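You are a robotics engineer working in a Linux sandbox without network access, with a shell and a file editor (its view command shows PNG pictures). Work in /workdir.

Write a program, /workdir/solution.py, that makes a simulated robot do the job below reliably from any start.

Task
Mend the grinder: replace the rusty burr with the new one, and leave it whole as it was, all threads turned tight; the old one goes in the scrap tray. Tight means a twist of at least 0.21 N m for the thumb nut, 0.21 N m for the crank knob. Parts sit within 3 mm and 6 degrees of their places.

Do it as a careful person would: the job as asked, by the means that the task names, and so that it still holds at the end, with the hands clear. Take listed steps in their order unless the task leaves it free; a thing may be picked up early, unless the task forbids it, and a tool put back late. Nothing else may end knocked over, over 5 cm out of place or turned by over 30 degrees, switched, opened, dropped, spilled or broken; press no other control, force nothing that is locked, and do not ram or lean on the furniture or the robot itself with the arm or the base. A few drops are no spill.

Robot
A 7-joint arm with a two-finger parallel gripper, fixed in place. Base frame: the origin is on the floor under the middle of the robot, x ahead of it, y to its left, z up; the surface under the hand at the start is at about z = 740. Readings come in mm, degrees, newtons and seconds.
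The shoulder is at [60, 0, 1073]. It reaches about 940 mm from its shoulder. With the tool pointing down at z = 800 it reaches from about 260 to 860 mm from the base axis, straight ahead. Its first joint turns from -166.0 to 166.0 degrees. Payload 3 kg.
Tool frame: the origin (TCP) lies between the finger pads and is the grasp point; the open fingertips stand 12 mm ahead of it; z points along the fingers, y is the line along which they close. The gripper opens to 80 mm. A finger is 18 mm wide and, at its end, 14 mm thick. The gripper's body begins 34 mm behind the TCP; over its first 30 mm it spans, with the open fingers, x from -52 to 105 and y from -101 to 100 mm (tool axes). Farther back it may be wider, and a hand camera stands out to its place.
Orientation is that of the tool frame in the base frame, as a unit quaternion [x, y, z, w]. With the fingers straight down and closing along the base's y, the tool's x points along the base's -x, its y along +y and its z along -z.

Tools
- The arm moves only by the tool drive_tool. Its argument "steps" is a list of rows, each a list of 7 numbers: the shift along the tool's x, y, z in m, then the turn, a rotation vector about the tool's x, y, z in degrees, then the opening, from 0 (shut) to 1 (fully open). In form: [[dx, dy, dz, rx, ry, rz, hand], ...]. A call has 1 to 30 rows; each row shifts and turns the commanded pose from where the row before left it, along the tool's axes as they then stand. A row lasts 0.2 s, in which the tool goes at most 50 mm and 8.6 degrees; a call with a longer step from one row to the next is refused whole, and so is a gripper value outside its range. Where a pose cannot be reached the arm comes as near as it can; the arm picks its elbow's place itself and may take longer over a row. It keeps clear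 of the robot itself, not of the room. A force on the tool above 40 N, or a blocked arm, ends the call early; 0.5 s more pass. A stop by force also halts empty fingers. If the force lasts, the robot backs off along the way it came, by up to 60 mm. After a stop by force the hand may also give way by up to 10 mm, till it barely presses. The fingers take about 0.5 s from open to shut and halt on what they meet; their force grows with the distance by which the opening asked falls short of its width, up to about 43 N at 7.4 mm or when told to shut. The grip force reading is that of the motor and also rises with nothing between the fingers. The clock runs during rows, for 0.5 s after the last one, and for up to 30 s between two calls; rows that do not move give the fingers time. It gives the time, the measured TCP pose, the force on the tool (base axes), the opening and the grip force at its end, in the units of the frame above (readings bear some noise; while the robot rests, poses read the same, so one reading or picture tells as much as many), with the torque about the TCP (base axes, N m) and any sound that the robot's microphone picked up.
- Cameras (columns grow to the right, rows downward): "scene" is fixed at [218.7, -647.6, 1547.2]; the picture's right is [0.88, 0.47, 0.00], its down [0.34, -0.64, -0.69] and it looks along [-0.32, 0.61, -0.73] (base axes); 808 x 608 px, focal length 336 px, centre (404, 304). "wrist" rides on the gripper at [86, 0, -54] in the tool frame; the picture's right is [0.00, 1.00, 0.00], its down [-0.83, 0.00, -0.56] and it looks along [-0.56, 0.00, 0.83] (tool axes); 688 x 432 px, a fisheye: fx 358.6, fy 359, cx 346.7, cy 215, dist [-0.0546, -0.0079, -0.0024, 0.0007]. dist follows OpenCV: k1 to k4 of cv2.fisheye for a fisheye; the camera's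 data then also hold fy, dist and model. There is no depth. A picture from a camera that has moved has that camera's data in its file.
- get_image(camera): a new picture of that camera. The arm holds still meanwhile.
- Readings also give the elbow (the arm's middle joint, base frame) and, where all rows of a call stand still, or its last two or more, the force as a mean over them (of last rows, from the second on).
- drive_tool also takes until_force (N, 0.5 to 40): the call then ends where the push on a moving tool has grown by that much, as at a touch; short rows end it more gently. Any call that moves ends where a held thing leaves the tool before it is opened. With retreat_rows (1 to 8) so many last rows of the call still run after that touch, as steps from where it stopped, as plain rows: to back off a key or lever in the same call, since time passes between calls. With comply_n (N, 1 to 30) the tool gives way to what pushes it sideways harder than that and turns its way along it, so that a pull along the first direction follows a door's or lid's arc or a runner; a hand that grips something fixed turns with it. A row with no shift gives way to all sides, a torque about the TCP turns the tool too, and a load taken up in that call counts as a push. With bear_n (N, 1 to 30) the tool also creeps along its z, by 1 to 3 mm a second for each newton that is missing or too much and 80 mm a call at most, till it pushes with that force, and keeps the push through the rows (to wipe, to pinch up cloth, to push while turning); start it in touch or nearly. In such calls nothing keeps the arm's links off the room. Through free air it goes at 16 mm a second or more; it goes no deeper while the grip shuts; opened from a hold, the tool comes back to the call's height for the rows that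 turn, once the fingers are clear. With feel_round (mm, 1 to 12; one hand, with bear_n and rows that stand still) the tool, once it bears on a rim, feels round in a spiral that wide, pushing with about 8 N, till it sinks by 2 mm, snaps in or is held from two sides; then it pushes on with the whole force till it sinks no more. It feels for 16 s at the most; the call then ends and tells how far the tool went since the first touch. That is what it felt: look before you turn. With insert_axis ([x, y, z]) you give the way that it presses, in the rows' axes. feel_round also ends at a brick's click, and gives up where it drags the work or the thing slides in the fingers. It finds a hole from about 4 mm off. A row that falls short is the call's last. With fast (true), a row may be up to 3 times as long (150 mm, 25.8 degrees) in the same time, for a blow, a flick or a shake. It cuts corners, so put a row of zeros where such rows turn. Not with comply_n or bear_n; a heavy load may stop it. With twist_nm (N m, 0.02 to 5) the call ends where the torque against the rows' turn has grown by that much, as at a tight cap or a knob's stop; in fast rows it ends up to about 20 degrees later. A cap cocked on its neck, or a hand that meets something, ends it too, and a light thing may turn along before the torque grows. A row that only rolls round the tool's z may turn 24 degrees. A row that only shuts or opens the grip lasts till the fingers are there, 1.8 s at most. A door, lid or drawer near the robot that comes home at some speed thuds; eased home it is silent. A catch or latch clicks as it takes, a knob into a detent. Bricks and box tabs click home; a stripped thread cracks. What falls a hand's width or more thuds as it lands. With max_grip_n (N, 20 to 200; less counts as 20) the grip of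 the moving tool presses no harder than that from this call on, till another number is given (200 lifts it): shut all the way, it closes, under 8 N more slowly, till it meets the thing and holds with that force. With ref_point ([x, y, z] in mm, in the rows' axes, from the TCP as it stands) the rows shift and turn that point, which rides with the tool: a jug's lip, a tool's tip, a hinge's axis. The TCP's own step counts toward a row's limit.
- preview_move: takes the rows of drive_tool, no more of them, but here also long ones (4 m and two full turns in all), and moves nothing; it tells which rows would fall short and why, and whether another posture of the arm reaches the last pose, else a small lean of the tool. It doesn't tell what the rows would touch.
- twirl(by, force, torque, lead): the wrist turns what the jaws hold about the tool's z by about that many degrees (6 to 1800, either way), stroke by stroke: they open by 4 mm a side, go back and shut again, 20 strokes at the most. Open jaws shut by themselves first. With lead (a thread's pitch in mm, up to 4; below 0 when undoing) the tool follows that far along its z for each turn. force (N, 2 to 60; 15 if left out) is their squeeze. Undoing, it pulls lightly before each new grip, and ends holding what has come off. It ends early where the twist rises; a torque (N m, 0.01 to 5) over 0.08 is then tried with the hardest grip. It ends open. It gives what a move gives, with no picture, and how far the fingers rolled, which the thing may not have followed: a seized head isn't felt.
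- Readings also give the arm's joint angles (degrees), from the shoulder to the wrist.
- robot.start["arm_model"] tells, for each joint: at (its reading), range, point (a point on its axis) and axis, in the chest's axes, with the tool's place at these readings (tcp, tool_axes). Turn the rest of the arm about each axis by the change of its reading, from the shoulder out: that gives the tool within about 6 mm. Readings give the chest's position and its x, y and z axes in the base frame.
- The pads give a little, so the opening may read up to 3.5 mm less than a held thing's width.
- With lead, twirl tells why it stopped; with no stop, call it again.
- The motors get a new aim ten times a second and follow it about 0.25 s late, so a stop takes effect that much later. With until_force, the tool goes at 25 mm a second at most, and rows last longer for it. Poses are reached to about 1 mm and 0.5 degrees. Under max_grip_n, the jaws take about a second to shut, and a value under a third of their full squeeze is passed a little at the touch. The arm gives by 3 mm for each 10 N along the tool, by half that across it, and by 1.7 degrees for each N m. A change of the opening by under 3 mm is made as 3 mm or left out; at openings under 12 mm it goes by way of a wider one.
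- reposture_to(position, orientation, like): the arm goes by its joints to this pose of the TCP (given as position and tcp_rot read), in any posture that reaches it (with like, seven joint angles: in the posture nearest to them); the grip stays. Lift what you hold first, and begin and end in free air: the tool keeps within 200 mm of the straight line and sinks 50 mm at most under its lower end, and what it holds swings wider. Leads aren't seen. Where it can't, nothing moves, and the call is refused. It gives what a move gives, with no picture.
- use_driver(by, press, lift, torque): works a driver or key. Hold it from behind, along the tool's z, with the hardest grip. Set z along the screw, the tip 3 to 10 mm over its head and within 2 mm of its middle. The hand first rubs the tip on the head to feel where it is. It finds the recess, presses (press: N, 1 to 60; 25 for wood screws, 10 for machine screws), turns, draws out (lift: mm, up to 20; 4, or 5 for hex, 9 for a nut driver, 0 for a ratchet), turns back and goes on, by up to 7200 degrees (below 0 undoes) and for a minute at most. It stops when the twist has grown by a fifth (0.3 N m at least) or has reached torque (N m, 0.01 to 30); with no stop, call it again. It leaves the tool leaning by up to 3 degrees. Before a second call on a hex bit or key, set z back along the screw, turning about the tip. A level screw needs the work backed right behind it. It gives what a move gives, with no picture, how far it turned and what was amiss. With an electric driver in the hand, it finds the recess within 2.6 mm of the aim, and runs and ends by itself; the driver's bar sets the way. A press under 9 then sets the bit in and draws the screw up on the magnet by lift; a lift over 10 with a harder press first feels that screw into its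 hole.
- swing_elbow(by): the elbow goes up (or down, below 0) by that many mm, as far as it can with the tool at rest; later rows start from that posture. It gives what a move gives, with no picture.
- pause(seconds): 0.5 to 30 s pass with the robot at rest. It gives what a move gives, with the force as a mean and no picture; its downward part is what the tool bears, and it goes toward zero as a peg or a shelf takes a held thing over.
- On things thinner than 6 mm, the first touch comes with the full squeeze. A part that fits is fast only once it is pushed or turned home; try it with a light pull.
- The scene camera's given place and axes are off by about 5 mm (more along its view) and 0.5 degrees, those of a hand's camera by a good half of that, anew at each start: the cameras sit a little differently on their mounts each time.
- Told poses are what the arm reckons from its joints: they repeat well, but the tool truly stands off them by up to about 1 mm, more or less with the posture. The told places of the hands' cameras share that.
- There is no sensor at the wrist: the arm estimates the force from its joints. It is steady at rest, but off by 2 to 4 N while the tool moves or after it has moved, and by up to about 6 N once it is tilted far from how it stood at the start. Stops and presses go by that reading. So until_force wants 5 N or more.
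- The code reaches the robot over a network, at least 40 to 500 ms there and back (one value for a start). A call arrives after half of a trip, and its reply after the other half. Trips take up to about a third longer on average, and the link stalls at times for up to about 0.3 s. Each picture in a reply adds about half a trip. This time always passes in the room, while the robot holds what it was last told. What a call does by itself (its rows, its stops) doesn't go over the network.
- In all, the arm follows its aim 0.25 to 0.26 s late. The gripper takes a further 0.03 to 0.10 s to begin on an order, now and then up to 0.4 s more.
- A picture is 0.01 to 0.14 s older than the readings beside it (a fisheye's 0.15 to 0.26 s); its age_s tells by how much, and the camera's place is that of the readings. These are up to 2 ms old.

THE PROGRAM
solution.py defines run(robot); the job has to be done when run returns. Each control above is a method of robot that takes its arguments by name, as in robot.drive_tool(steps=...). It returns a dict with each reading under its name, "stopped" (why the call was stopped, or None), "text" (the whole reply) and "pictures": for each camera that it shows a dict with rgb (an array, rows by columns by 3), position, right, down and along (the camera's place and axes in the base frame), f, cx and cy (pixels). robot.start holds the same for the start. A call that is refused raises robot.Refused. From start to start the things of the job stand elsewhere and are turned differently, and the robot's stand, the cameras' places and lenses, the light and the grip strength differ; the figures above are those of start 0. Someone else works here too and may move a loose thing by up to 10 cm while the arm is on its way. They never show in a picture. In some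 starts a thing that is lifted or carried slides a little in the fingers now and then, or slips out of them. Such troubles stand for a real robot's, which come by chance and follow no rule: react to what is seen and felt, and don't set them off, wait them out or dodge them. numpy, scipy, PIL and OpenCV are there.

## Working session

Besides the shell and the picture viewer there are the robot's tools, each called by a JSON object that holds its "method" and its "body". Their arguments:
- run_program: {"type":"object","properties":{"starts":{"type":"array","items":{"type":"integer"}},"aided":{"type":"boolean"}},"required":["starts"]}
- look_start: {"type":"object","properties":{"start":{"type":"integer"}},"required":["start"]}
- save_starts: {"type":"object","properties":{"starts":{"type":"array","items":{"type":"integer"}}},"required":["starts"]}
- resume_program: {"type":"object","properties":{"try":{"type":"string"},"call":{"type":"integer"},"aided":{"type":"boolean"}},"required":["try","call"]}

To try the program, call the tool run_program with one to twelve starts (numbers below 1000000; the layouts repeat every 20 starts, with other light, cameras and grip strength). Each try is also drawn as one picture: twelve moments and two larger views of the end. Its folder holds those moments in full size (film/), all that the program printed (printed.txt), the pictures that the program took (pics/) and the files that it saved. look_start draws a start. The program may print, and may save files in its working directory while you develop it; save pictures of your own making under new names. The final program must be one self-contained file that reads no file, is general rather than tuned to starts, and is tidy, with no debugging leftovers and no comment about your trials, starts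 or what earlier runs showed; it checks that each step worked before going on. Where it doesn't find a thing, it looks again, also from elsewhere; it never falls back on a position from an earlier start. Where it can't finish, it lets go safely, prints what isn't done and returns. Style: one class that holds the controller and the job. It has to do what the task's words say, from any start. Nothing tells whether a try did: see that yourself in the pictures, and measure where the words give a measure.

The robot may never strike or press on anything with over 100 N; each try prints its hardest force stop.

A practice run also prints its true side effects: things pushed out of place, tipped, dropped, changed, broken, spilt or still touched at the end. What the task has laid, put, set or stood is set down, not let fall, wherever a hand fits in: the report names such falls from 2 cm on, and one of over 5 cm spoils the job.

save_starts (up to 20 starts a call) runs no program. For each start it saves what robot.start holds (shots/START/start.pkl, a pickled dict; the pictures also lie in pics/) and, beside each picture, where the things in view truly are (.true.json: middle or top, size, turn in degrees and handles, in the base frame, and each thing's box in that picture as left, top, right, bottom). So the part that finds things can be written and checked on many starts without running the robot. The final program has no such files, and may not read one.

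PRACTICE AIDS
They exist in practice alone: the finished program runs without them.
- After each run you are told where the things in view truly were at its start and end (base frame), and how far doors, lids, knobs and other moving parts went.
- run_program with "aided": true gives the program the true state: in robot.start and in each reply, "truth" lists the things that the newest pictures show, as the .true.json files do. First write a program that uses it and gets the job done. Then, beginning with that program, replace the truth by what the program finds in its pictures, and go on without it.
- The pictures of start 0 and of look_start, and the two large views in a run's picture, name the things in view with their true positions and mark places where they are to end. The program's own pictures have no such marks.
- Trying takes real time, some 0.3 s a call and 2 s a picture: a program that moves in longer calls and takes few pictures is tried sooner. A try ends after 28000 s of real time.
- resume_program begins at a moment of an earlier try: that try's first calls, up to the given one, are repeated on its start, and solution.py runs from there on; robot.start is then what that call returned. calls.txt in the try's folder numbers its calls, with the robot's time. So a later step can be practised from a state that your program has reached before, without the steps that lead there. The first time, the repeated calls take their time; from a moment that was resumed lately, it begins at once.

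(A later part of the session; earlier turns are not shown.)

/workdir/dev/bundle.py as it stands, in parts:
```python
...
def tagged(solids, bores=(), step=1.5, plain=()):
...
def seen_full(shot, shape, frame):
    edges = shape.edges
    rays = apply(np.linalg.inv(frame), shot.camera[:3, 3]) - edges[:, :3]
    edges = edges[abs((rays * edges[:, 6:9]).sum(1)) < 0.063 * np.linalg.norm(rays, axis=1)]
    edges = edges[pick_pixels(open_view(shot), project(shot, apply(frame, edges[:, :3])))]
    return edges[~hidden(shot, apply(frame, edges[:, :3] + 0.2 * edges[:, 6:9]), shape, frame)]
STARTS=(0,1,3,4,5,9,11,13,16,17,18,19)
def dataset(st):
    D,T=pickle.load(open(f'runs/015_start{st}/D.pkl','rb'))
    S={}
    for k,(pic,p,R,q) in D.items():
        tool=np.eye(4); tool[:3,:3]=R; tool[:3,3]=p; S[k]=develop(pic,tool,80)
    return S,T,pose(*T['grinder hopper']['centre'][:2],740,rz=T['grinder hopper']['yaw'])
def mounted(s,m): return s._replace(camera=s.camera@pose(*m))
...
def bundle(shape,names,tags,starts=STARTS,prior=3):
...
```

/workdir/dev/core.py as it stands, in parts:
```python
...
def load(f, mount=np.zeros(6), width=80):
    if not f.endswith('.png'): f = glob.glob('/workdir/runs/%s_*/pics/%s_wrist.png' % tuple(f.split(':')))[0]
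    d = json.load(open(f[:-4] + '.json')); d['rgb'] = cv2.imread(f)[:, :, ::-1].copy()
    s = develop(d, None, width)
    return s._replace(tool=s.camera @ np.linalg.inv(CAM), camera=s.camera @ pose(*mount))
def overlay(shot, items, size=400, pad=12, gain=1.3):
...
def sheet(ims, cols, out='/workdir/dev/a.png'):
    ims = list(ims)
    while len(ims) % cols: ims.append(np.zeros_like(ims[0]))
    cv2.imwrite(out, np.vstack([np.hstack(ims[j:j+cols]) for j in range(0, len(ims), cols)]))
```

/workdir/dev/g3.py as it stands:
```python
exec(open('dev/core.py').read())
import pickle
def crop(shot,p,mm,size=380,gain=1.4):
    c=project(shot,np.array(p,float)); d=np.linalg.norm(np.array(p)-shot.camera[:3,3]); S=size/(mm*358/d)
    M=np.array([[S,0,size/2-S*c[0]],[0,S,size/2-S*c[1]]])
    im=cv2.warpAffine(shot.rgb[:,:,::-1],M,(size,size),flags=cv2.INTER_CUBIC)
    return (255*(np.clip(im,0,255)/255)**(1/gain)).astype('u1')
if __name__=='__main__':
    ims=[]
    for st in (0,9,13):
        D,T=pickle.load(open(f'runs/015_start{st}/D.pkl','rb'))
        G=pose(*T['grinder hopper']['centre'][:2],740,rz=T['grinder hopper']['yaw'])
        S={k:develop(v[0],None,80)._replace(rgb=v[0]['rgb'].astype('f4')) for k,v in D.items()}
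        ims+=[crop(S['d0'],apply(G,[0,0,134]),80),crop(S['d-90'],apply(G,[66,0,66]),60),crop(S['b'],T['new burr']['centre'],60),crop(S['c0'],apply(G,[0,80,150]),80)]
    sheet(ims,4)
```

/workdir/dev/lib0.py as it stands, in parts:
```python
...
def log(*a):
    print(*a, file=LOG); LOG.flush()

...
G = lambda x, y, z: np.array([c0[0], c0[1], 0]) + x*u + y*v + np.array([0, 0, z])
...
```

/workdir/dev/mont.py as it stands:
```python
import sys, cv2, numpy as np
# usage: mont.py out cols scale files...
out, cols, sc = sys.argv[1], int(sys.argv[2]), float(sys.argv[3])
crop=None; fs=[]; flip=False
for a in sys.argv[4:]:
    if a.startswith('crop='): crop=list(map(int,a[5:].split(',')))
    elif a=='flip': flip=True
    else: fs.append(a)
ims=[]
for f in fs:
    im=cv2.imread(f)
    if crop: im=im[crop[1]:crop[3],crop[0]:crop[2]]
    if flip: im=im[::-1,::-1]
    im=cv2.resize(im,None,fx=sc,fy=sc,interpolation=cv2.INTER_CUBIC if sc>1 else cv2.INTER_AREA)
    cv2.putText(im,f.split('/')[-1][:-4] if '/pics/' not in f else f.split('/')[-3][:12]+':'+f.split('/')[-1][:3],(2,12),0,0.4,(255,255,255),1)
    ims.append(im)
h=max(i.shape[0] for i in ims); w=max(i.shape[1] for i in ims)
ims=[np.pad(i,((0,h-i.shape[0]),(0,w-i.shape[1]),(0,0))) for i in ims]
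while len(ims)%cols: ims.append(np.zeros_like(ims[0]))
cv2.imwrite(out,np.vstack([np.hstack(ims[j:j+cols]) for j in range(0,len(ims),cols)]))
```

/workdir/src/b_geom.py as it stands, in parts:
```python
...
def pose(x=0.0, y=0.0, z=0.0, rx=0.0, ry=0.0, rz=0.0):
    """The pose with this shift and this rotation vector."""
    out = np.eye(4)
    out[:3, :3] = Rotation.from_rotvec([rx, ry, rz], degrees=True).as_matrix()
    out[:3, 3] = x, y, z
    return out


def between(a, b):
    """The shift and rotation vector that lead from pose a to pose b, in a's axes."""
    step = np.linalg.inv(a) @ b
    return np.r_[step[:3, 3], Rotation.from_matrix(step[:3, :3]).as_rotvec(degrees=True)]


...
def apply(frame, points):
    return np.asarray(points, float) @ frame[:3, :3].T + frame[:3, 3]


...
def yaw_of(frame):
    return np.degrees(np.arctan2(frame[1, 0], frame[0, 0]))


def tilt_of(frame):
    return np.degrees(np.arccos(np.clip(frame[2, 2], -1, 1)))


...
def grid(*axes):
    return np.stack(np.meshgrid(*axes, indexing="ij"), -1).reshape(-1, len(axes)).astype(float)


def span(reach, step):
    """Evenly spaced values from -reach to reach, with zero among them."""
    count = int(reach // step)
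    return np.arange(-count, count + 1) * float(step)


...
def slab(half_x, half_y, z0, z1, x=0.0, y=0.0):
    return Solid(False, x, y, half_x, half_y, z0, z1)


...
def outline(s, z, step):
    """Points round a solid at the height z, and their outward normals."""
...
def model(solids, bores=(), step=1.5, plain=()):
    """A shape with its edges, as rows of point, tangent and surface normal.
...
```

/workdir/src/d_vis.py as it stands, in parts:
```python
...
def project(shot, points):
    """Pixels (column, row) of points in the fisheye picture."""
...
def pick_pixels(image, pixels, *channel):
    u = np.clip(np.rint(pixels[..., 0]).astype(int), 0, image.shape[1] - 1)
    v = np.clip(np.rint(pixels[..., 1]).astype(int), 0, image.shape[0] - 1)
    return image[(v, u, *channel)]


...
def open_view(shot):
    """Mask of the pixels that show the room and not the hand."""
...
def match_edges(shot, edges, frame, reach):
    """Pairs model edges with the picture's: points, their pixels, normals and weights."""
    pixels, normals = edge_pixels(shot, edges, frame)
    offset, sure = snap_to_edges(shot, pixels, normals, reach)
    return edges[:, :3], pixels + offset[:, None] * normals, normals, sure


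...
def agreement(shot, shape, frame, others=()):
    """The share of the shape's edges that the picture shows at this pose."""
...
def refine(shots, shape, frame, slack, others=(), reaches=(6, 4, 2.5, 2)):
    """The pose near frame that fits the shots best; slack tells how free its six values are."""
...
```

```bash
cd /workdir && cat > dev/g6.py <<'EOF'
__name__='x'
exec(open('dev/g3.py').read())
cal=pickle.load(open('dev/cal.pkl','rb')); m=cal[0][0][:6]; G=cal[0][1]
for r in ('007','010','011'):
    for f in sorted(glob.glob(f'runs/{r}_start0/pics/*wrist.png')):
        s=load(f,m); print(r,f.split('/')[-1][:3],s.tool[:3,3].round(0),round(yaw_of(s.tool)),round(180-tilt_of(s.tool)),end=' | ')
EOF
python3 dev/g6.py; python3 dev/mont.py dev/a.png 5 0.45 runs/007_start0/pics/*wrist.png runs/011_start0/pics/2*wrist.png
```

```text
007 030 [550. 409. 950.] -135 0 | 007 039 [373. 373. 814.] -135 1 | 007 044 [528. 388. 901.] -135 0 | 007 046 [550. 409. 900.] -135 0 | 007 048 [550. 409. 875.] -135 0 | 007 050 [550. 409. 875.] -135 0 | 007 053 [550. 409. 916.] -135 0 | 007 062 [522.  69. 813.] -135 0 | 007 067 [530. 387. 900.] -135 0 | 007 069 [551. 408. 899.] -135 1 | 007 071 [551. 408. 910.] -45 0 | 007 074 [550. 409. 860.] -45 0 | 007 076 [550. 408. 860.] -45 0 | 007 079 [550. 409. 915.] -45 0 | 007 088 [409. 267. 815.] -45 1 | 007 093 [529. 388. 890.] -135 0 | 007 095 [543. 402. 871.] -135 0 | 007 100 [597. 362. 860.] -45 0 | 007 102 [597. 362. 821.] -45 0 | 010 140 [597. 361. 858.] -45 1 | 010 148 [507. 253. 815.] -135 0 | 010 153 [504. 455. 860.] 135 0 | 010 155 [504. 456. 821.] 135 0 | 010 203 [504. 456. 858.] 135 0 | 010 212 [281. 309. 815.] -135 0 | 010 216 [550. 408. 961.] 45 0 | 010 218 [547. 405. 941.] 45 55 | 010 220 [547. 406. 890.] 45 55 | 010 222 [547. 406. 842.]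 45 55 | 011 225 [547. 406. 843.] 45 55 | 011 228 [547. 406. 950.] 45 55 | 011 235 [797. 246. 838.] 45 55 | 011 238 [548. 406. 931.] 45 55 | 011 240 [548. 406. 851.] 45 55 | 011 242 [548. 406. 803.] 45 55 | 011 244 [548. 406. 803.] 45 55 | 011 246 [547. 405. 930.] 45 55 | 011 254 [323. 535. 827.] 45 55 | 011 258 [547. 407. 929.] 45 55 | 011 260 [548. 406. 849.] 45 55 | 011 262 [547. 406. 812.] 45 55 | 011 264 [547. 406. 812.] 45 55 | 011 266 [547. 405. 934.] 45 55 | 
```

View /workdir/dev/a.png

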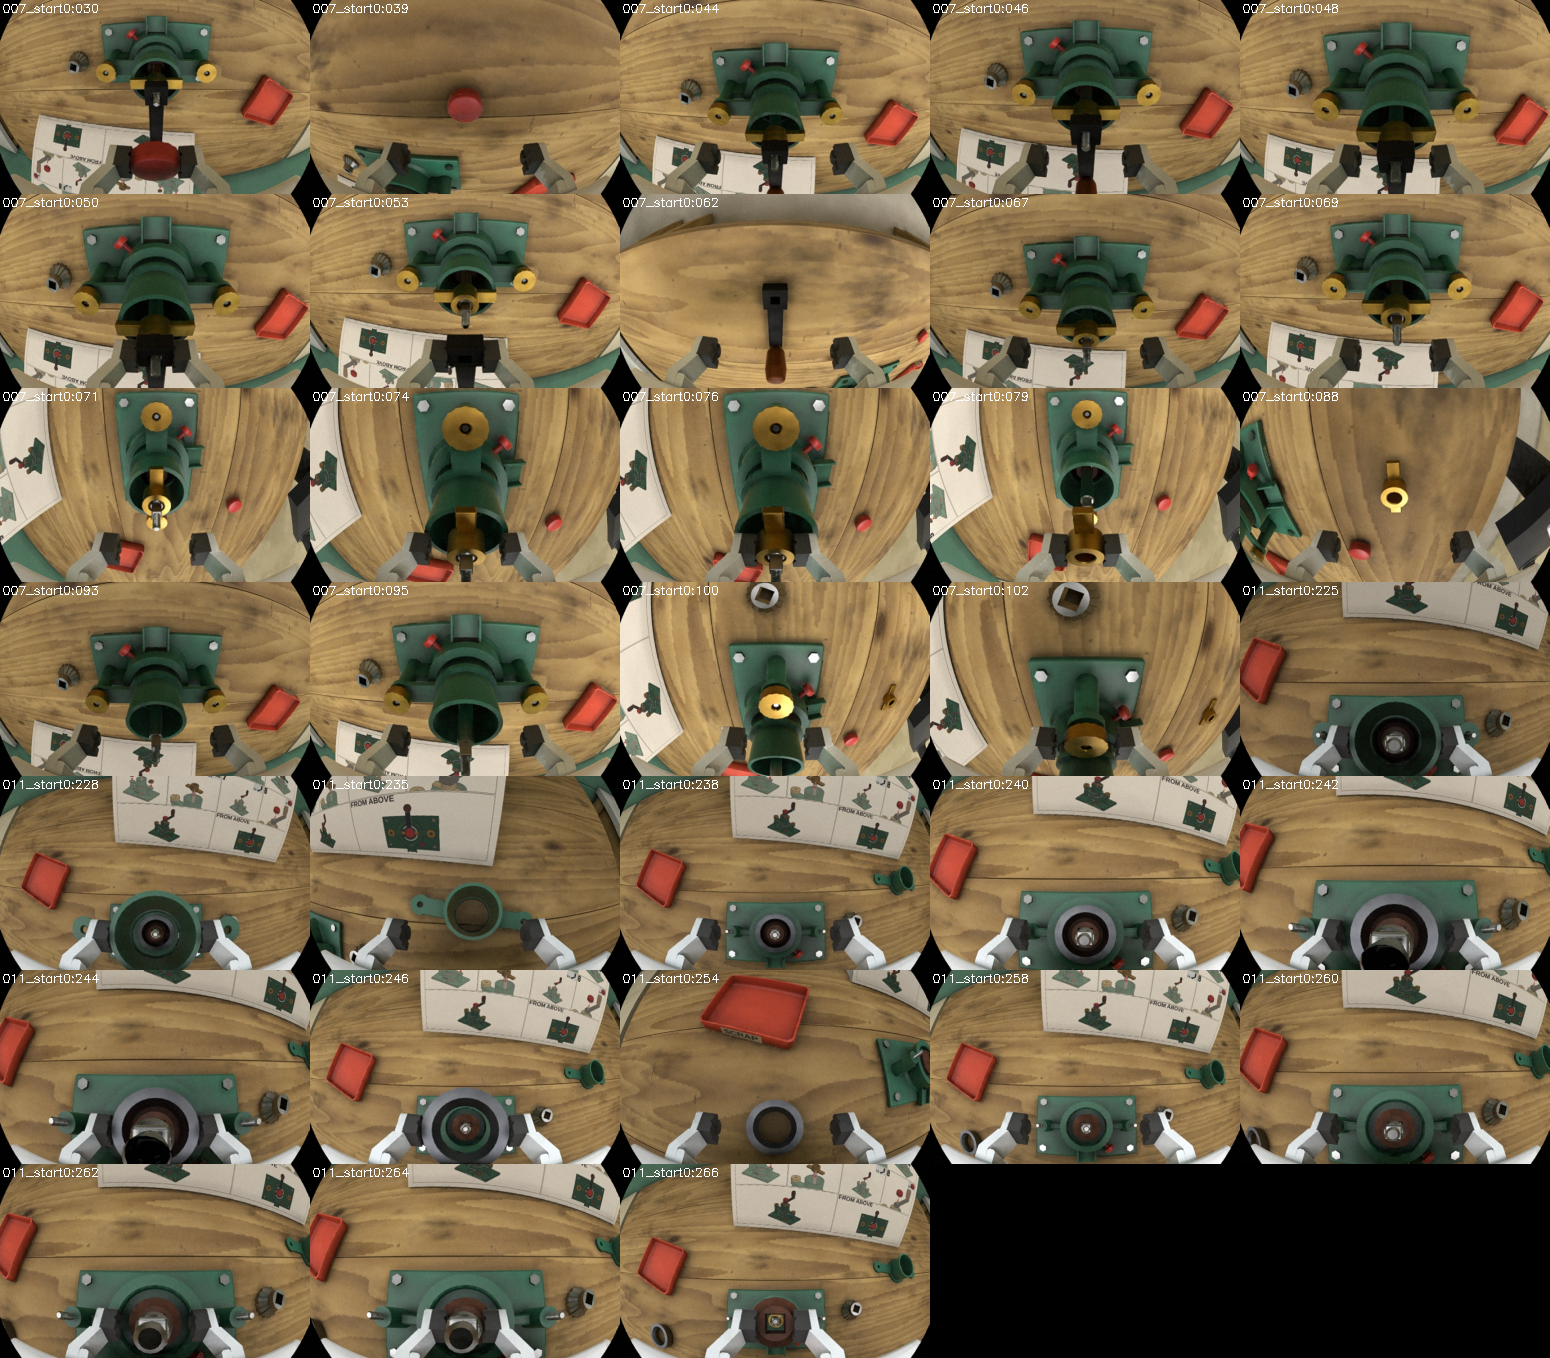

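```bash
cd /workdir && cat > src/c_parts.py <<'EOF'


# ---------------------------------------------------------------- the things of the job

POSTS = (66, -66)
BASE = model([slab(88.3, 54.2, -1, 10), rod(40, 10, 44), rod(6, 68, 122.5), rod(3, 134.5, 148)]
             + [rod(6, 10, 14.4, x, y) for x in (-76, 76) for y in (-42, 42)]
             + [rod(r, z0, z1, x) for x in POSTS for r, z0, z1 in ((10, 10, 60), (3, 60, 78))],
             [rod(30.5, 34, 44.01)], step=2.5,
             plain=[slab(89, 55, -3, 0), slab(16, 14, 10, 24, y=-52), rod(9, 14, 32, 37, -37),
                    slab(6, 6, 34, 68), slab(4.2, 4.2, 122.5, 134.5)])
KNOB = model([rod(15.6, 5.2, 16.1)], plain=[rod(15.6, 16.1, 19.5, top=5), rod(9, 0, 5.2)])
CRANK = model([slab(11.2, 11.2, 0, 12), slab(7.5, 44, 0.8, 6.5, y=44), rod(9, 6.5, 31, y=79, top=11.5),
               rod(11.5, 31, 52, y=79, top=10)], [slab(4.7, 4.7, 0, 12)], plain=[rod(10, 52, 56, y=79, top=7.5)])
BRIDGE = model([rod(12, 0, 17.5), slab(29, 6, 0, 5)], [rod(7, 0, 17.5)])
NUT = model([rod(12.8, 0, 14.3), rod(13.9, 14.3, 14.8)], [rod(3.6, 0, 14.8)])
HOPPER = model([rod(29, 5, 45), rod(31, 0, 5), slab(66, 10.6, 0, 5)] + [rod(13, 0, 6, x) for x in POSTS],
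               [rod(19, 0, 45, top=25)] + [rod(4, 0, 6, x) for x in POSTS])
RING = model([rod(29, 0, 26)], [rod(22, 0, 26)])
CONE = model([rod(20.5, 0, 17, top=13), rod(12, 17, 30)], [slab(7, 7, 0, 30)])
TRAY = model([slab(70, 55, 0, 25)], [slab(64, 49, 4, 25)], step=4)

EDGE_FAINT, EDGE_CLEAR = 0.02, 0.06
EOF
cat > dev/g6.py <<'EOF'
__name__='x'
exec(open('dev/g3.py').read())
cal=pickle.load(open('dev/cal.pkl','rb')); m=cal[0][0][:6]; G=cal[0][1]; Z=G[2,3]
ims=[]
def show(f,sh,fr,w=80,slack=(3,3,.01,.01,.01,5)):
    s=load(f,m,w); f2=refine([s],sh,fr,np.array(slack)); print(f,between(fr,f2),'%.2f'%agreement(s,sh,f2)); ims.append(overlay(s,[(sh,f2,())],size=380))
H=(3,3,3,3,3,5)
show('007:030',KNOB,G@pose(z=134+62),31,H); show('007:039',KNOB,pose(374,374,Z)); show('010:140',NUT,G@pose(66,0,66+37),26,H); show('010:148',NUT,pose(507,253,Z))
show('007:088',BRIDGE,pose(410,268,Z,rz=-42)); show('007:079',BRIDGE,G@pose(z=160,rz=2),23,H); show('007:062',CRANK,pose(522,69,Z,rz=-45)); show('007:053',CRANK,G@pose(z=163),22.5,H)
show('011:235',HOPPER,pose(821,260,Z,rz=-55)); show('011:228',HOPPER,G@pose(z=168),57,H); show('011:254',RING,pose(326,539,Z)); show('011:246',RING,G@pose(z=161),57,H); 
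show('007:102',CONE,pose(660,313,Z,rz=-158)); show('011:266',CONE,G@pose(z=160),23,H); show('011:264',CONE,pose(660,313,Z,rz=-158),23);show('011:260',BASE,G,48)
sheet(ims,4)
EOF
python3 dev/g6.py
```

```text
007:030 [ 0.09  2.77 -0.05  3.37  0.07 -0.09] 0.71
007:039 [-0.77 -0.77  0.    0.   -0.   -1.1 ] 0.66
010:140 [-4.16  0.37 -3.44  0.52  3.51  0.25] 0.61
010:148 [ 1.04 -0.11 -0.    0.    0.   -0.17] 0.64
007:088 [-1.   -0.67 -0.    0.    0.    1.55] 0.81
007:079 [-1.47  1.03 -1.07 -0.22  0.21  0.6 ] 0.88
007:062 [-0.32 -0.81  0.    0.    0.    0.42] 0.71
007:053 [-0.22  3.44 -1.75  2.6  -0.41  0.2 ] 0.80
011:235 [-0.24 -0.75  0.    0.   -0.    0.22] 0.78
011:228 [ 0.16 -0.87  0.51 -2.21  0.28  1.15] 0.71
011:254 [-0.25  0.13 -0.    0.   -0.    3.01] 0.68
011:246 [-0.6   2.22  7.7   5.34  2.17 -1.08] 0.20
007:102 [ 0.7  -0.77  0.    0.    0.    3.54] 0.68
011:266 [ 0.22  0.64 -0.16  2.59  0.33 -0.02] 0.52
011:264 [ 0.27  0.45 -0.    0.   -0.    0.54] 0.61
011:260 [ 0.02  0.17  0.    0.01 -0.   -0.06] 0.53
```

View /workdir/dev/a.png

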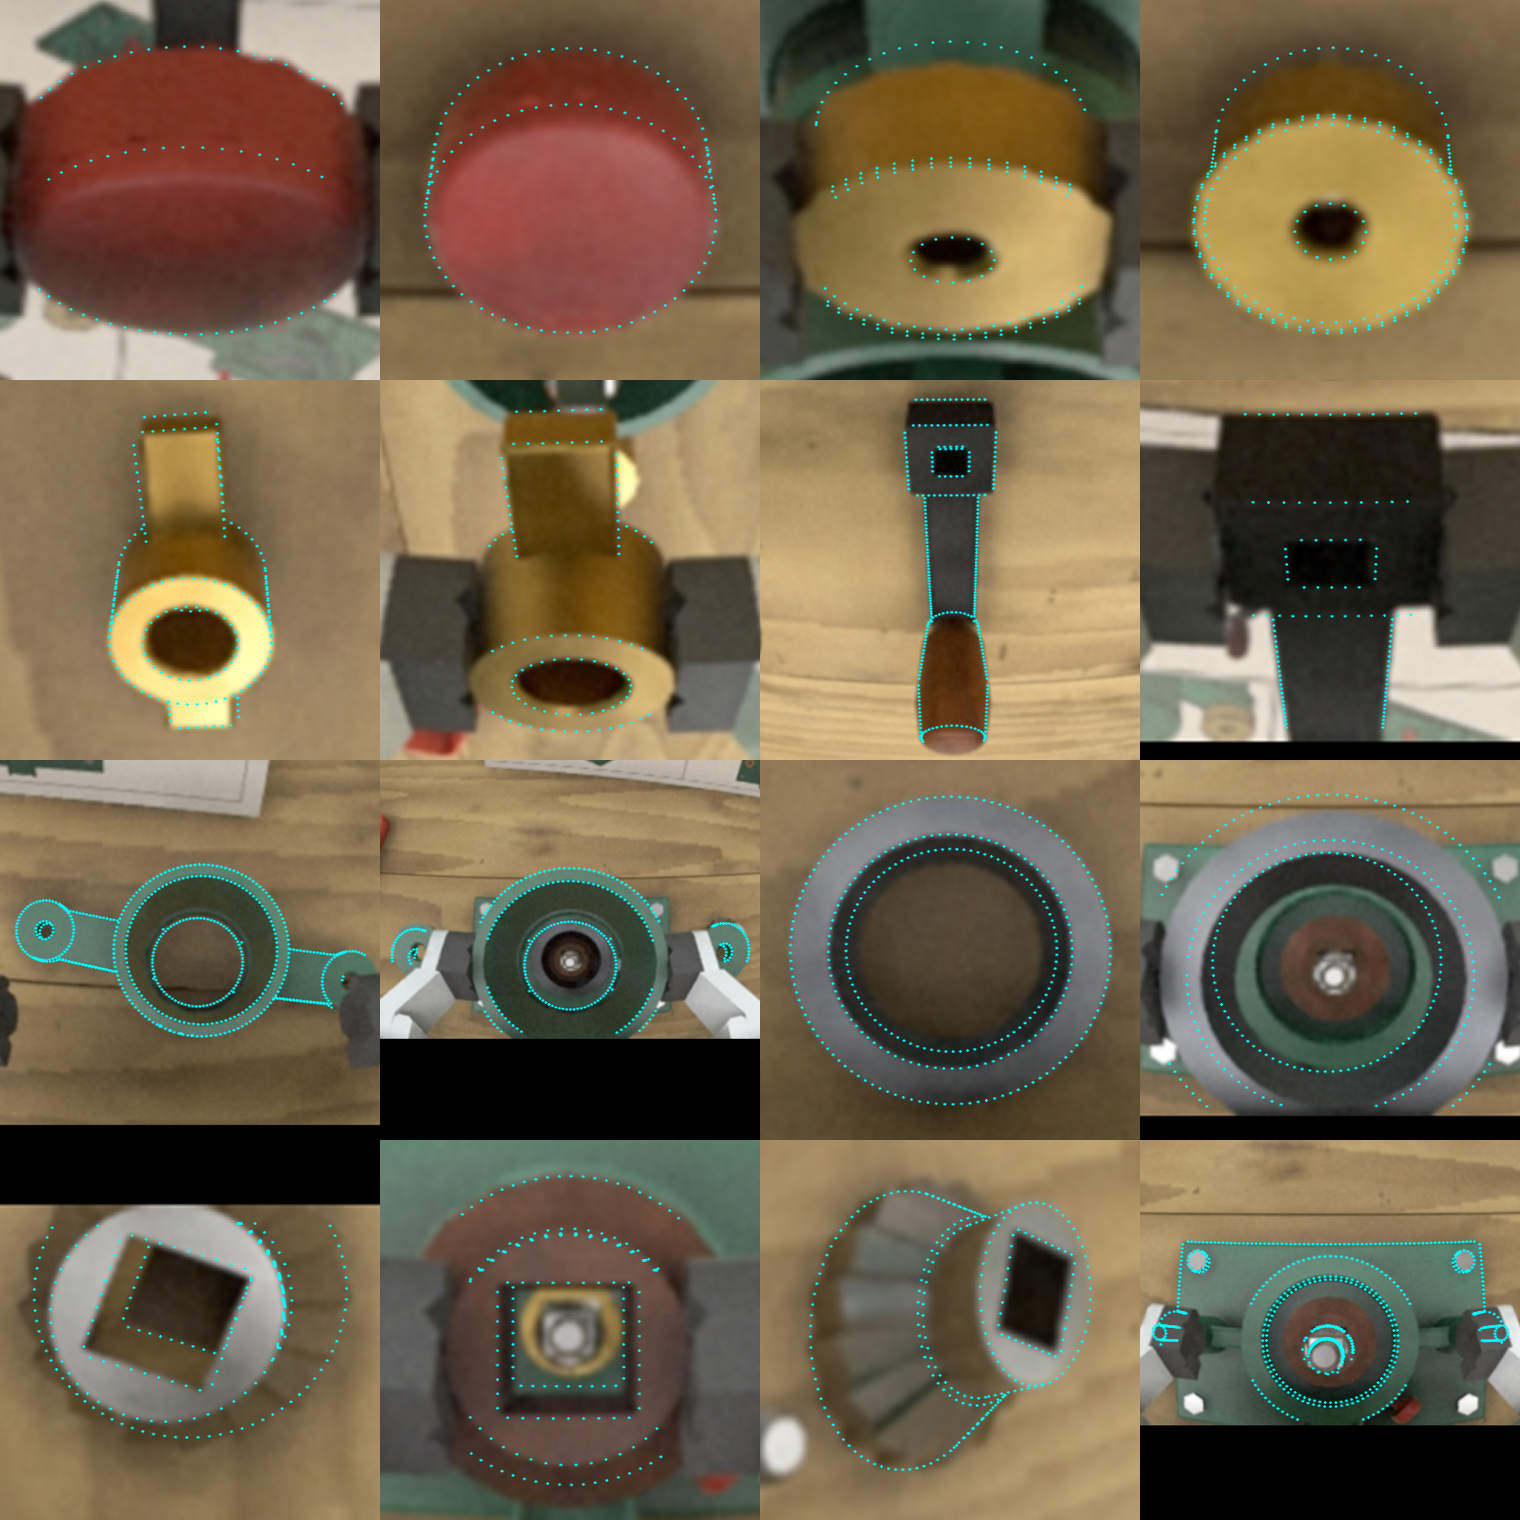

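```bash
cd /workdir && cat > dev/g6.py <<'EOF'
__name__='x'
exec(open('dev/bundle.py').read())
cal=pickle.load(open('dev/cal.pkl','rb')); m=cal[0][0][:6]; G=cal[0][1]; Z=G[2,3]
ims=[]
def partfit(build,d0,items,show=4):
    d=np.array(d0,float)
    for it in range(4):
        shape,names=tagged(*build(*d)[:2],plain=build(*d)[2]); n=len(names)
        H=np.zeros((2*n,2*n)); b=np.zeros(2*n); W=np.zeros(n); N=np.zeros(n); res=[]
        for s,fr,slack in items:
            plain=shape._replace(edges=shape.edges[:,:9])
            F=refine([s],plain,fr,np.array(slack)); e=seen_full(s,shape,F); mt=match_edges(s,e[:,:6],F,5)
            err=lambda fr,dd=0: ((project(s,apply(fr,e[:,:3]+dd))-mt[1])*mt[2]).sum(1)
            r=err(F); w=np.sqrt(mt[3]/(1+(r/2)**2)); A=np.array([(err(F@pose(*0.01*np.eye(6)[i]))-r)/0.01 for i in range(6)]).T*w[:,None]
            g=e[:,9].astype(int); B=np.zeros((len(e),2*n)); k=np.arange(len(e))
            for j,dd in enumerate((e[:,10:13],np.array([0,0,1.]))): B[k,2*g+j]=(err(F,0.01*dd)-r)/0.01*w
            P=np.linalg.inv(A.T@A+np.diag(1/np.array(slack)**2)); H+=B.T@B-B.T@A@P@A.T@B; b+=B.T@(r*w)-B.T@A@P@(A.T@(r*w)+between(fr,F)/np.array(slack)**2)
            np.add.at(W,g,w*w); np.add.at(N,g,1); res.append((s,plain,F,between(fr,F)))
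        x=-np.linalg.solve(H+0.5*np.eye(2*n),b); break
    for i,nm in enumerate(names):
        if N[i]>0: print('%-40s n%5d sure %.2f'%(nm,N[i],W[i]/N[i]),x[2*i:2*i+2])
    for s,sh,F,dd in res[:show]: ims.append(overlay(s,[(sh,F,())],size=380)); print(dd,'%.2f'%agreement(s,sh,F))
K=(.2,.2,.2,.01,.01,.1); Hd=(1,1,1,1,1,5); Tb=(2,2,.1,.01,.01,5)
DS={st:dataset(st) for st in (0,3,9,13,16)}
onG=lambda tags,fr:[(mounted(DS[st][0][t],cal[st][0][:6]),cal[st][1]@fr,K) for st in DS for t in tags]
partfit(lambda:([rod(15.5,5.8,17.5)],[],[rod(15,17.5,19.5,top=5),rod(9,0,5.8)]),[],[(load('007:030',m,31),G@pose(z=196),Hd),(load('007:039',m),pose(373.2,373.2,Z),Tb)]+onG(['b','d0','d-90','d-180','c0'],pose(z=134.5)))
partfit(lambda:([rod(13.6,4,14.6)],[rod(3.4,0,14.6)],[rod(9,0,4)]),[],[(load('010:140',m,26),G@pose(66,0,101),Hd),(load('007:102',m,40),G@pose(66,0,66),K),(load('007:095',m),G@pose(66,0,66),K),(load('010:148',m),pose(508,253,Z),Tb),(load('010:155',m,40),G@pose(-66,0,66),K),(load('007:048',m,40),G@pose(-66,0,66),K)]+onG(['b','d0','d-90'],pose(66,0,66)))
partfit(lambda:([rod(29,0,26)],[rod(19.5,0,26,top=22)],[]),[],[(load('011:246',m,57),G@pose(z=161),Hd),(load('011:254',m),pose(326,539,Z),Tb),(load('011:244',m,57),G@pose(z=34),Hd),(load('011:266',m,23),pose(326,539,Z),Tb)])
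sheet(ims,4)
EOF
python3 dev/g6.py
```

```text
Traceback (most recent call last):
  File "/workdir/dev/g6.py", line 26, in <module>
    partfit(lambda:([rod(15.5,5.8,17.5)],[],[rod(15,17.5,19.5,top=5),rod(9,0,5.8)]),[],[(load('007:030',m,31),G@pose(z=196),Hd),(load('007:039',m),pose(373.2,373.2,Z),Tb)]+onG(['b','d0','d-90','d-180','c0'],pose(z=134.5)))
    ~~~~~~~^^^^^^^^^^^^^^^^^^^^^^^^^^^^^^^^^^^^^^^^^^^^^^^^^^^^^^^^^^^^^^^^^^^^^^^^^^^^^^^^^^^^^^^^^^^^^^^^^^^^^^^^^^^^^^^^^^^^^^^^^^^^^^^^^^^^^^^^^^^^^^^^^^^^^^^^^^^^^^^^^^^^^^^^^^^^^^^^^^^^^^^^^^^^^^^^^^^^^^^^^^^^^^^^^^^
  File "/workdir/dev/g6.py", line 12, in partfit
    F=refine([s],plain,fr,np.array(slack)); e=seen_full(s,shape,F); mt=match_edges(s,e[:,:6],F,5)
                                                                       ~~~~~~~~~~~^^^^^^^^^^^^^^^
  File "<string>", line 106, in match_edges
  File "<string>", line 93, in snap_to_edges
  File "<string>", line 93, in <genexpr>
cv2.error: OpenCV(4.12.0) /io/opencv/modules/imgproc/src/imgwarp.cpp:1703: error: (-215:Assertion failed) !_map1.empty() in function 'remap'
```

View /workdir/dev/a.png

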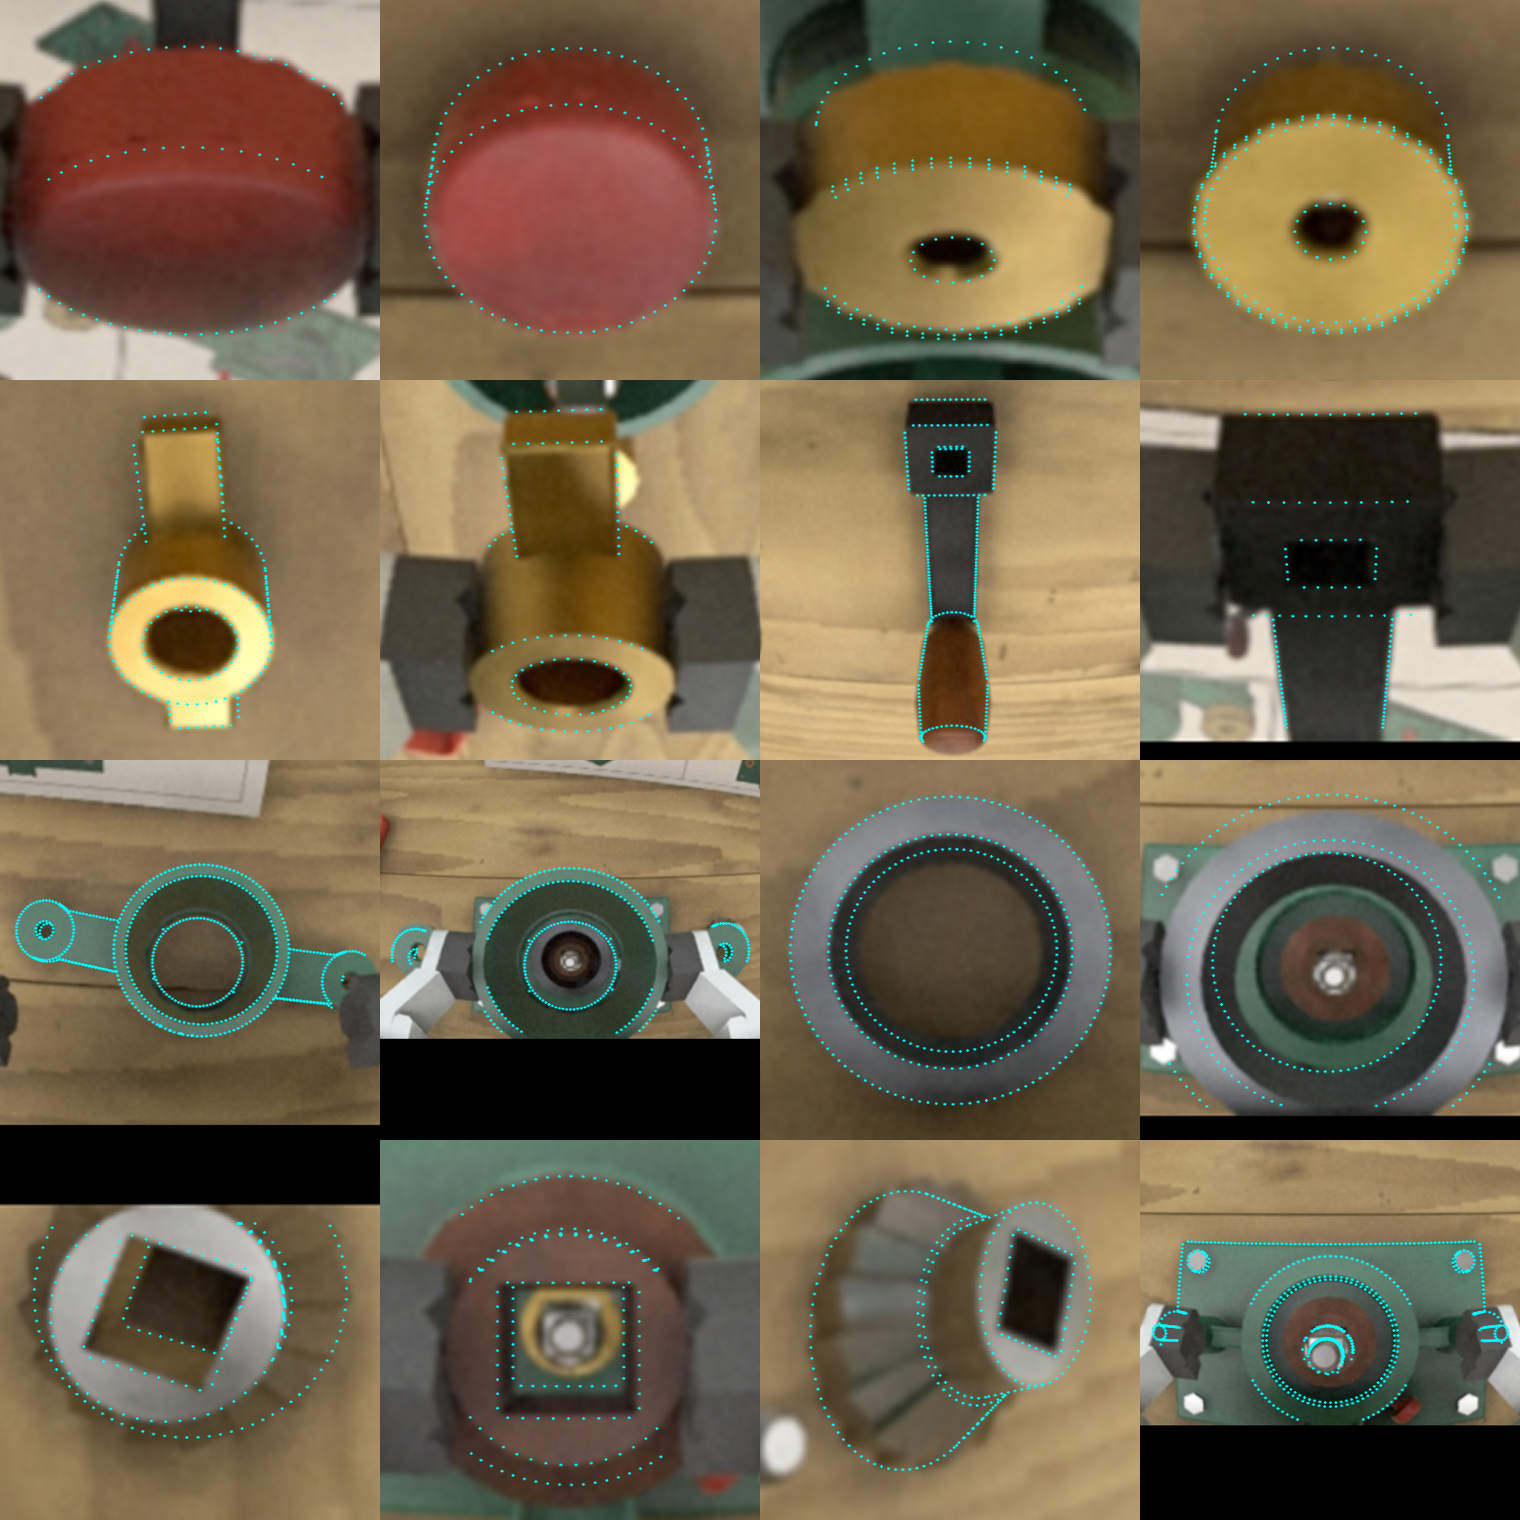

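```bash
cd /workdir && sed -i 's/^            plain=shape._replace(edges=shape.edges\[:,:9\])/            if len(seen_full(s,shape,fr))<30: continue\n&/; s/size=380/size=300/' dev/g6.py && python3 dev/g6.py
```

```text
rim r15.5 z5.8 @0,0                      n  734 sure 0.92 [-0.07 -0.92]
rim r15.5 z17.5 @0,0                     n 1502 sure 0.70 [-0.4  -0.48]
wall r15.5-15.5 z5.8-17.5 @0,0           n  690 sure 0.91 [-0.02 -0.  ]
[-0.03 -0.07  0.4  -1.42 -0.04  1.54] 0.82
[-0.78 -0.69 -0.01  0.    0.   -2.3 ] 0.62
[ 0.13  0.12 -0.12 -0.    0.    0.  ] 0.80
[ 0.24  0.26 -0.46 -0.   -0.    0.  ] 0.73
rim r13.6 z4.0 @0,0                      n  518 sure 0.87 [-0.08  0.33]
rim r13.6 z14.6 @0,0                     n 1076 sure 0.87 [0.25 0.26]
rim r3.4 z0.0 @0,0                       n   19 sure 0.66 [-0.1 -1.4]
rim r3.4 z14.6 @0,0                      n  313 sure 0.87 [0.   0.12]
wall r13.6-13.6 z4.0-14.6 @0,0           n  483 sure 0.84 [0.1 0. ]
[-0.55  0.28  0.29  0.07  1.17 -0.  ] 0.94
[-0.17  0.08  0.42  0.    0.    0.  ] 0.82
[-0.21  0.32  0.21 -0.   -0.   -0.  ] 0.85
[ 0.13 -0.16  0.02  0.   -0.   -0.82] 0.81
rim r29.0 z0.0 @0,0                      n   58 sure 0.91 [-0.51  0.28]
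rim r29.0 z26.0 @0,0                     n  345 sure 0.92 [ 0.11 -0.78]
rim r19.5 z0.0 @0,0                      n  272 sure 0.66 [-0.54  3.36]
rim r22.0 z26.0 @0,0                     n  359 sure 0.89 [-0.28 -0.22]
wall r29.0-29.0 z0.0-26.0 @0,0           n   25 sure 0.88 [-0.53  0.  ]
[ 0.59 -0.41 -0.33  0.22  0.31  0.06] 0.81
[-0.3   0.12  0.   -0.    0.   -0.08] 0.85
[ 0.72 -0.   -0.21  0.25 -0.1  -0.02] 0.75
[ 0.13 -0.57 -0.01  0.    0.   -2.18] 0.92
```

View /workdir/dev/a.png

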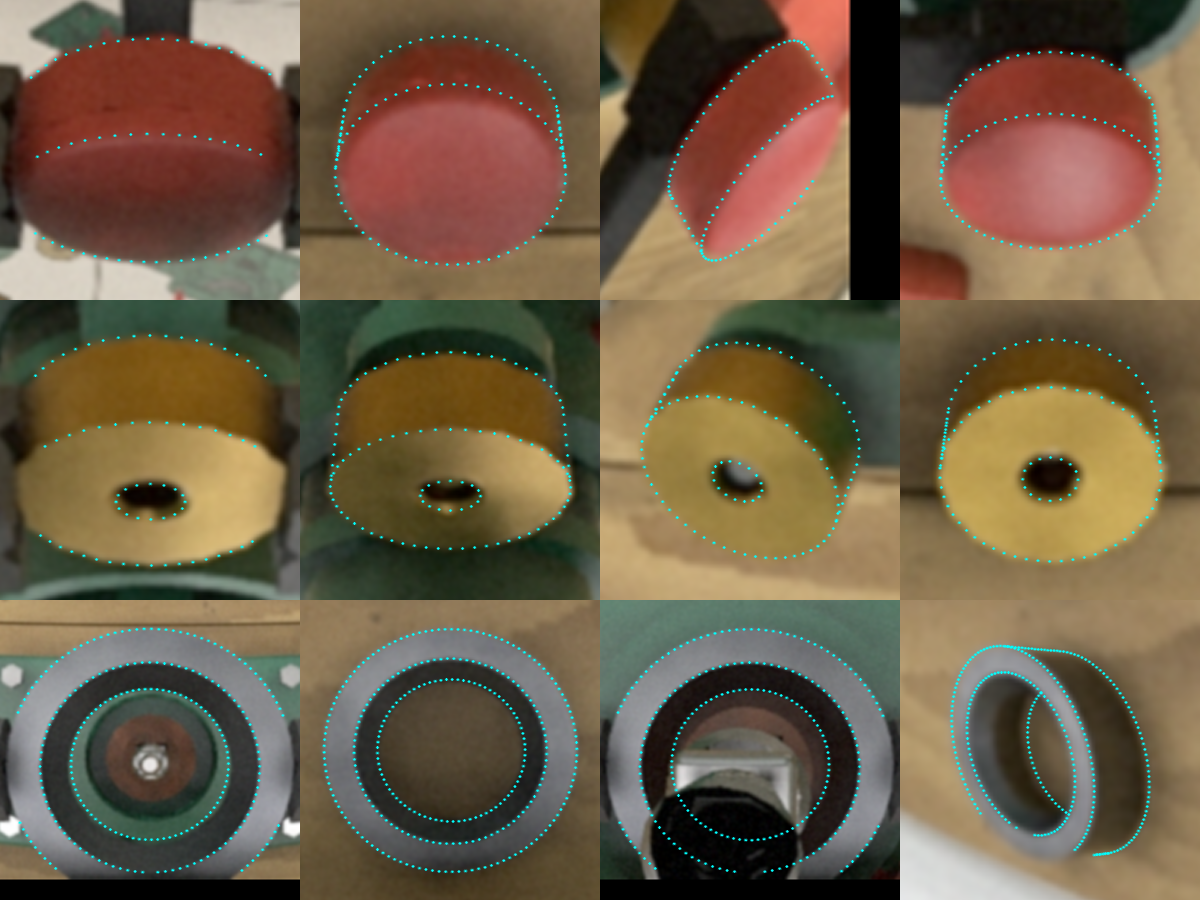

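```bash
cd /workdir && python3 - <<'EOF'
import re
s=open('src/c_parts.py').read()
s=s.replace("KNOB = model([rod(15.6, 5.2, 16.1)], plain=[rod(15.6, 16.1, 19.5, top=5), rod(9, 0, 5.2)])","KNOB = model([rod(15.5, 5, 17.2, top=15.1)], plain=[rod(15, 17.2, 19.5, top=5), rod(9, 0, 5)])")
s=s.replace("NUT = model([rod(12.8, 0, 14.3), rod(13.9, 14.3, 14.8)], [rod(3.6, 0, 14.8)])","NUT = model([rod(13.55, 4.3, 14.9, top=13.85)], [rod(3.4, 0, 14.9)], plain=[rod(9, 0, 4.3)])")
s=s.replace("RING = model([rod(29, 0, 26)], [rod(22, 0, 26)])","RING = model([rod(29, 0, 26)], [rod(17.5, 12, 26, top=21.7), rod(23, 0, 12, top=17.5)])")
s=s.replace("[slab(7, 7, 0, 30)]","[slab(6.8, 6.8, 0, 30)]").replace("slab(29, 6, 0, 5)], [rod(7, 0, 17.5)]","slab(29, 5.9, 0, 5)], [rod(6.8, 0, 17.5)]").replace("rod(13, 0, 6, x) for","rod(13, 0, 5, x) for").replace("[rod(4, 0, 6, x) for","[rod(4, 0, 5, x) for")
open('src/c_parts.py','w').write(s)
EOF
cat > dev/g7.py <<'EOF'
__name__='x'
exec(open('dev/bundle.py').read())
def chroma(rgb):
    logs=np.log(rgb+8); return logs[...,:2]-logs[...,1:]
ims=[]
for st in STARTS:
    S,T,G=dataset(st)
    xs,ys=span(700,5),np.arange(-480,420,5.)
    P=apply(G,grid(xs,ys,[0]))
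    s=S['s0']; ring=apply(G,outline(rod(140,0,1),0,5)[0]); 
    wood=np.median(np.vstack([pick_pixels(chroma(S[t].rgb),project(S[t],ring)) for t in ('s0','s1','s2')]),0)
    out=[]
    num=0;den=0
    for t in ('find','s0','s1','s2'):
        s=S[t]; px=project(s,P); ok=pick_pixels(open_view(s),px); c=pick_pixels(chroma(s.rgb),px)-wood
        w=(np.hypot(c[:,0]/0.10,c[:,1]/0.17)<1)&ok; num=num+w; den=den+ok
        if t=='s0': top=pick_pixels(s.rgb,px)*ok[:,None]
    g=pick_pixels(chroma(S['s0'].rgb),project(S['s0'],apply(G,[[0,-29,80],[0,0,154],[-66,-8,81],[0,300,100]])))
    print(st,wood,*g)
    a=top.reshape(len(xs),len(ys),3).transpose(1,0,2)[::-1,:,::-1].astype('u1')
    b=np.dstack([(den>0)*90,255*num/np.maximum(den,1),(num>0)*255]).reshape(len(xs),len(ys),3).transpose(1,0,2)[::-1].astype('u1')
    ims.append(np.hstack([a,b]))
sheet(ims,3)
EOF
python3 dev/g7.py
```

```text
0 [0.2 0.4] [-0.52  0.42] [0.93 0.11] [0.19 0.73] [0.05 0.09]
1 [0.24 0.42] [-0.42  0.42] [1.01 0.12] [0.24 0.7 ] [0.09 0.11]
3 [0.2 0.4] [-0.44  0.45] [1.02 0.12] [0.2 0.7] [0.05 0.09]
4 [0.22 0.39] [-0.44  0.39] [1.07 0.11] [0.22 0.69] [0.07 0.08]
5 [0.21 0.39] [-0.45  0.4 ] [0.99 0.09] [0.16 0.38] [0.12 0.08]
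9 [0.23 0.41] [-0.43  0.44] [1.04 0.13] [0.23 0.74] [0.07 0.1 ]
11 [0.17 0.36] [-0.48  0.37] [0.91 0.04] [0.18 0.68] [0.04 0.09]
13 [0.21 0.38] [-0.45  0.41] [0.94 0.06] [0.21 0.7 ] [0.06 0.08]
16 [0.23 0.41] [-0.44  0.44] [1.02 0.12] [0.17 0.34] [0.08 0.1 ]
17 [0.21 0.42] [-0.43  0.43] [1.   0.12] [0.21 0.73] [0.07 0.1 ]
18 [0.24 0.42] [-0.39  0.42] [0.99 0.1 ] [0.25 0.64] [0.1 0.1]
19 [0.16 0.38] [-0.51  0.39] [1.   0.09] [0.13 0.38] [-0.09  0.13]
```

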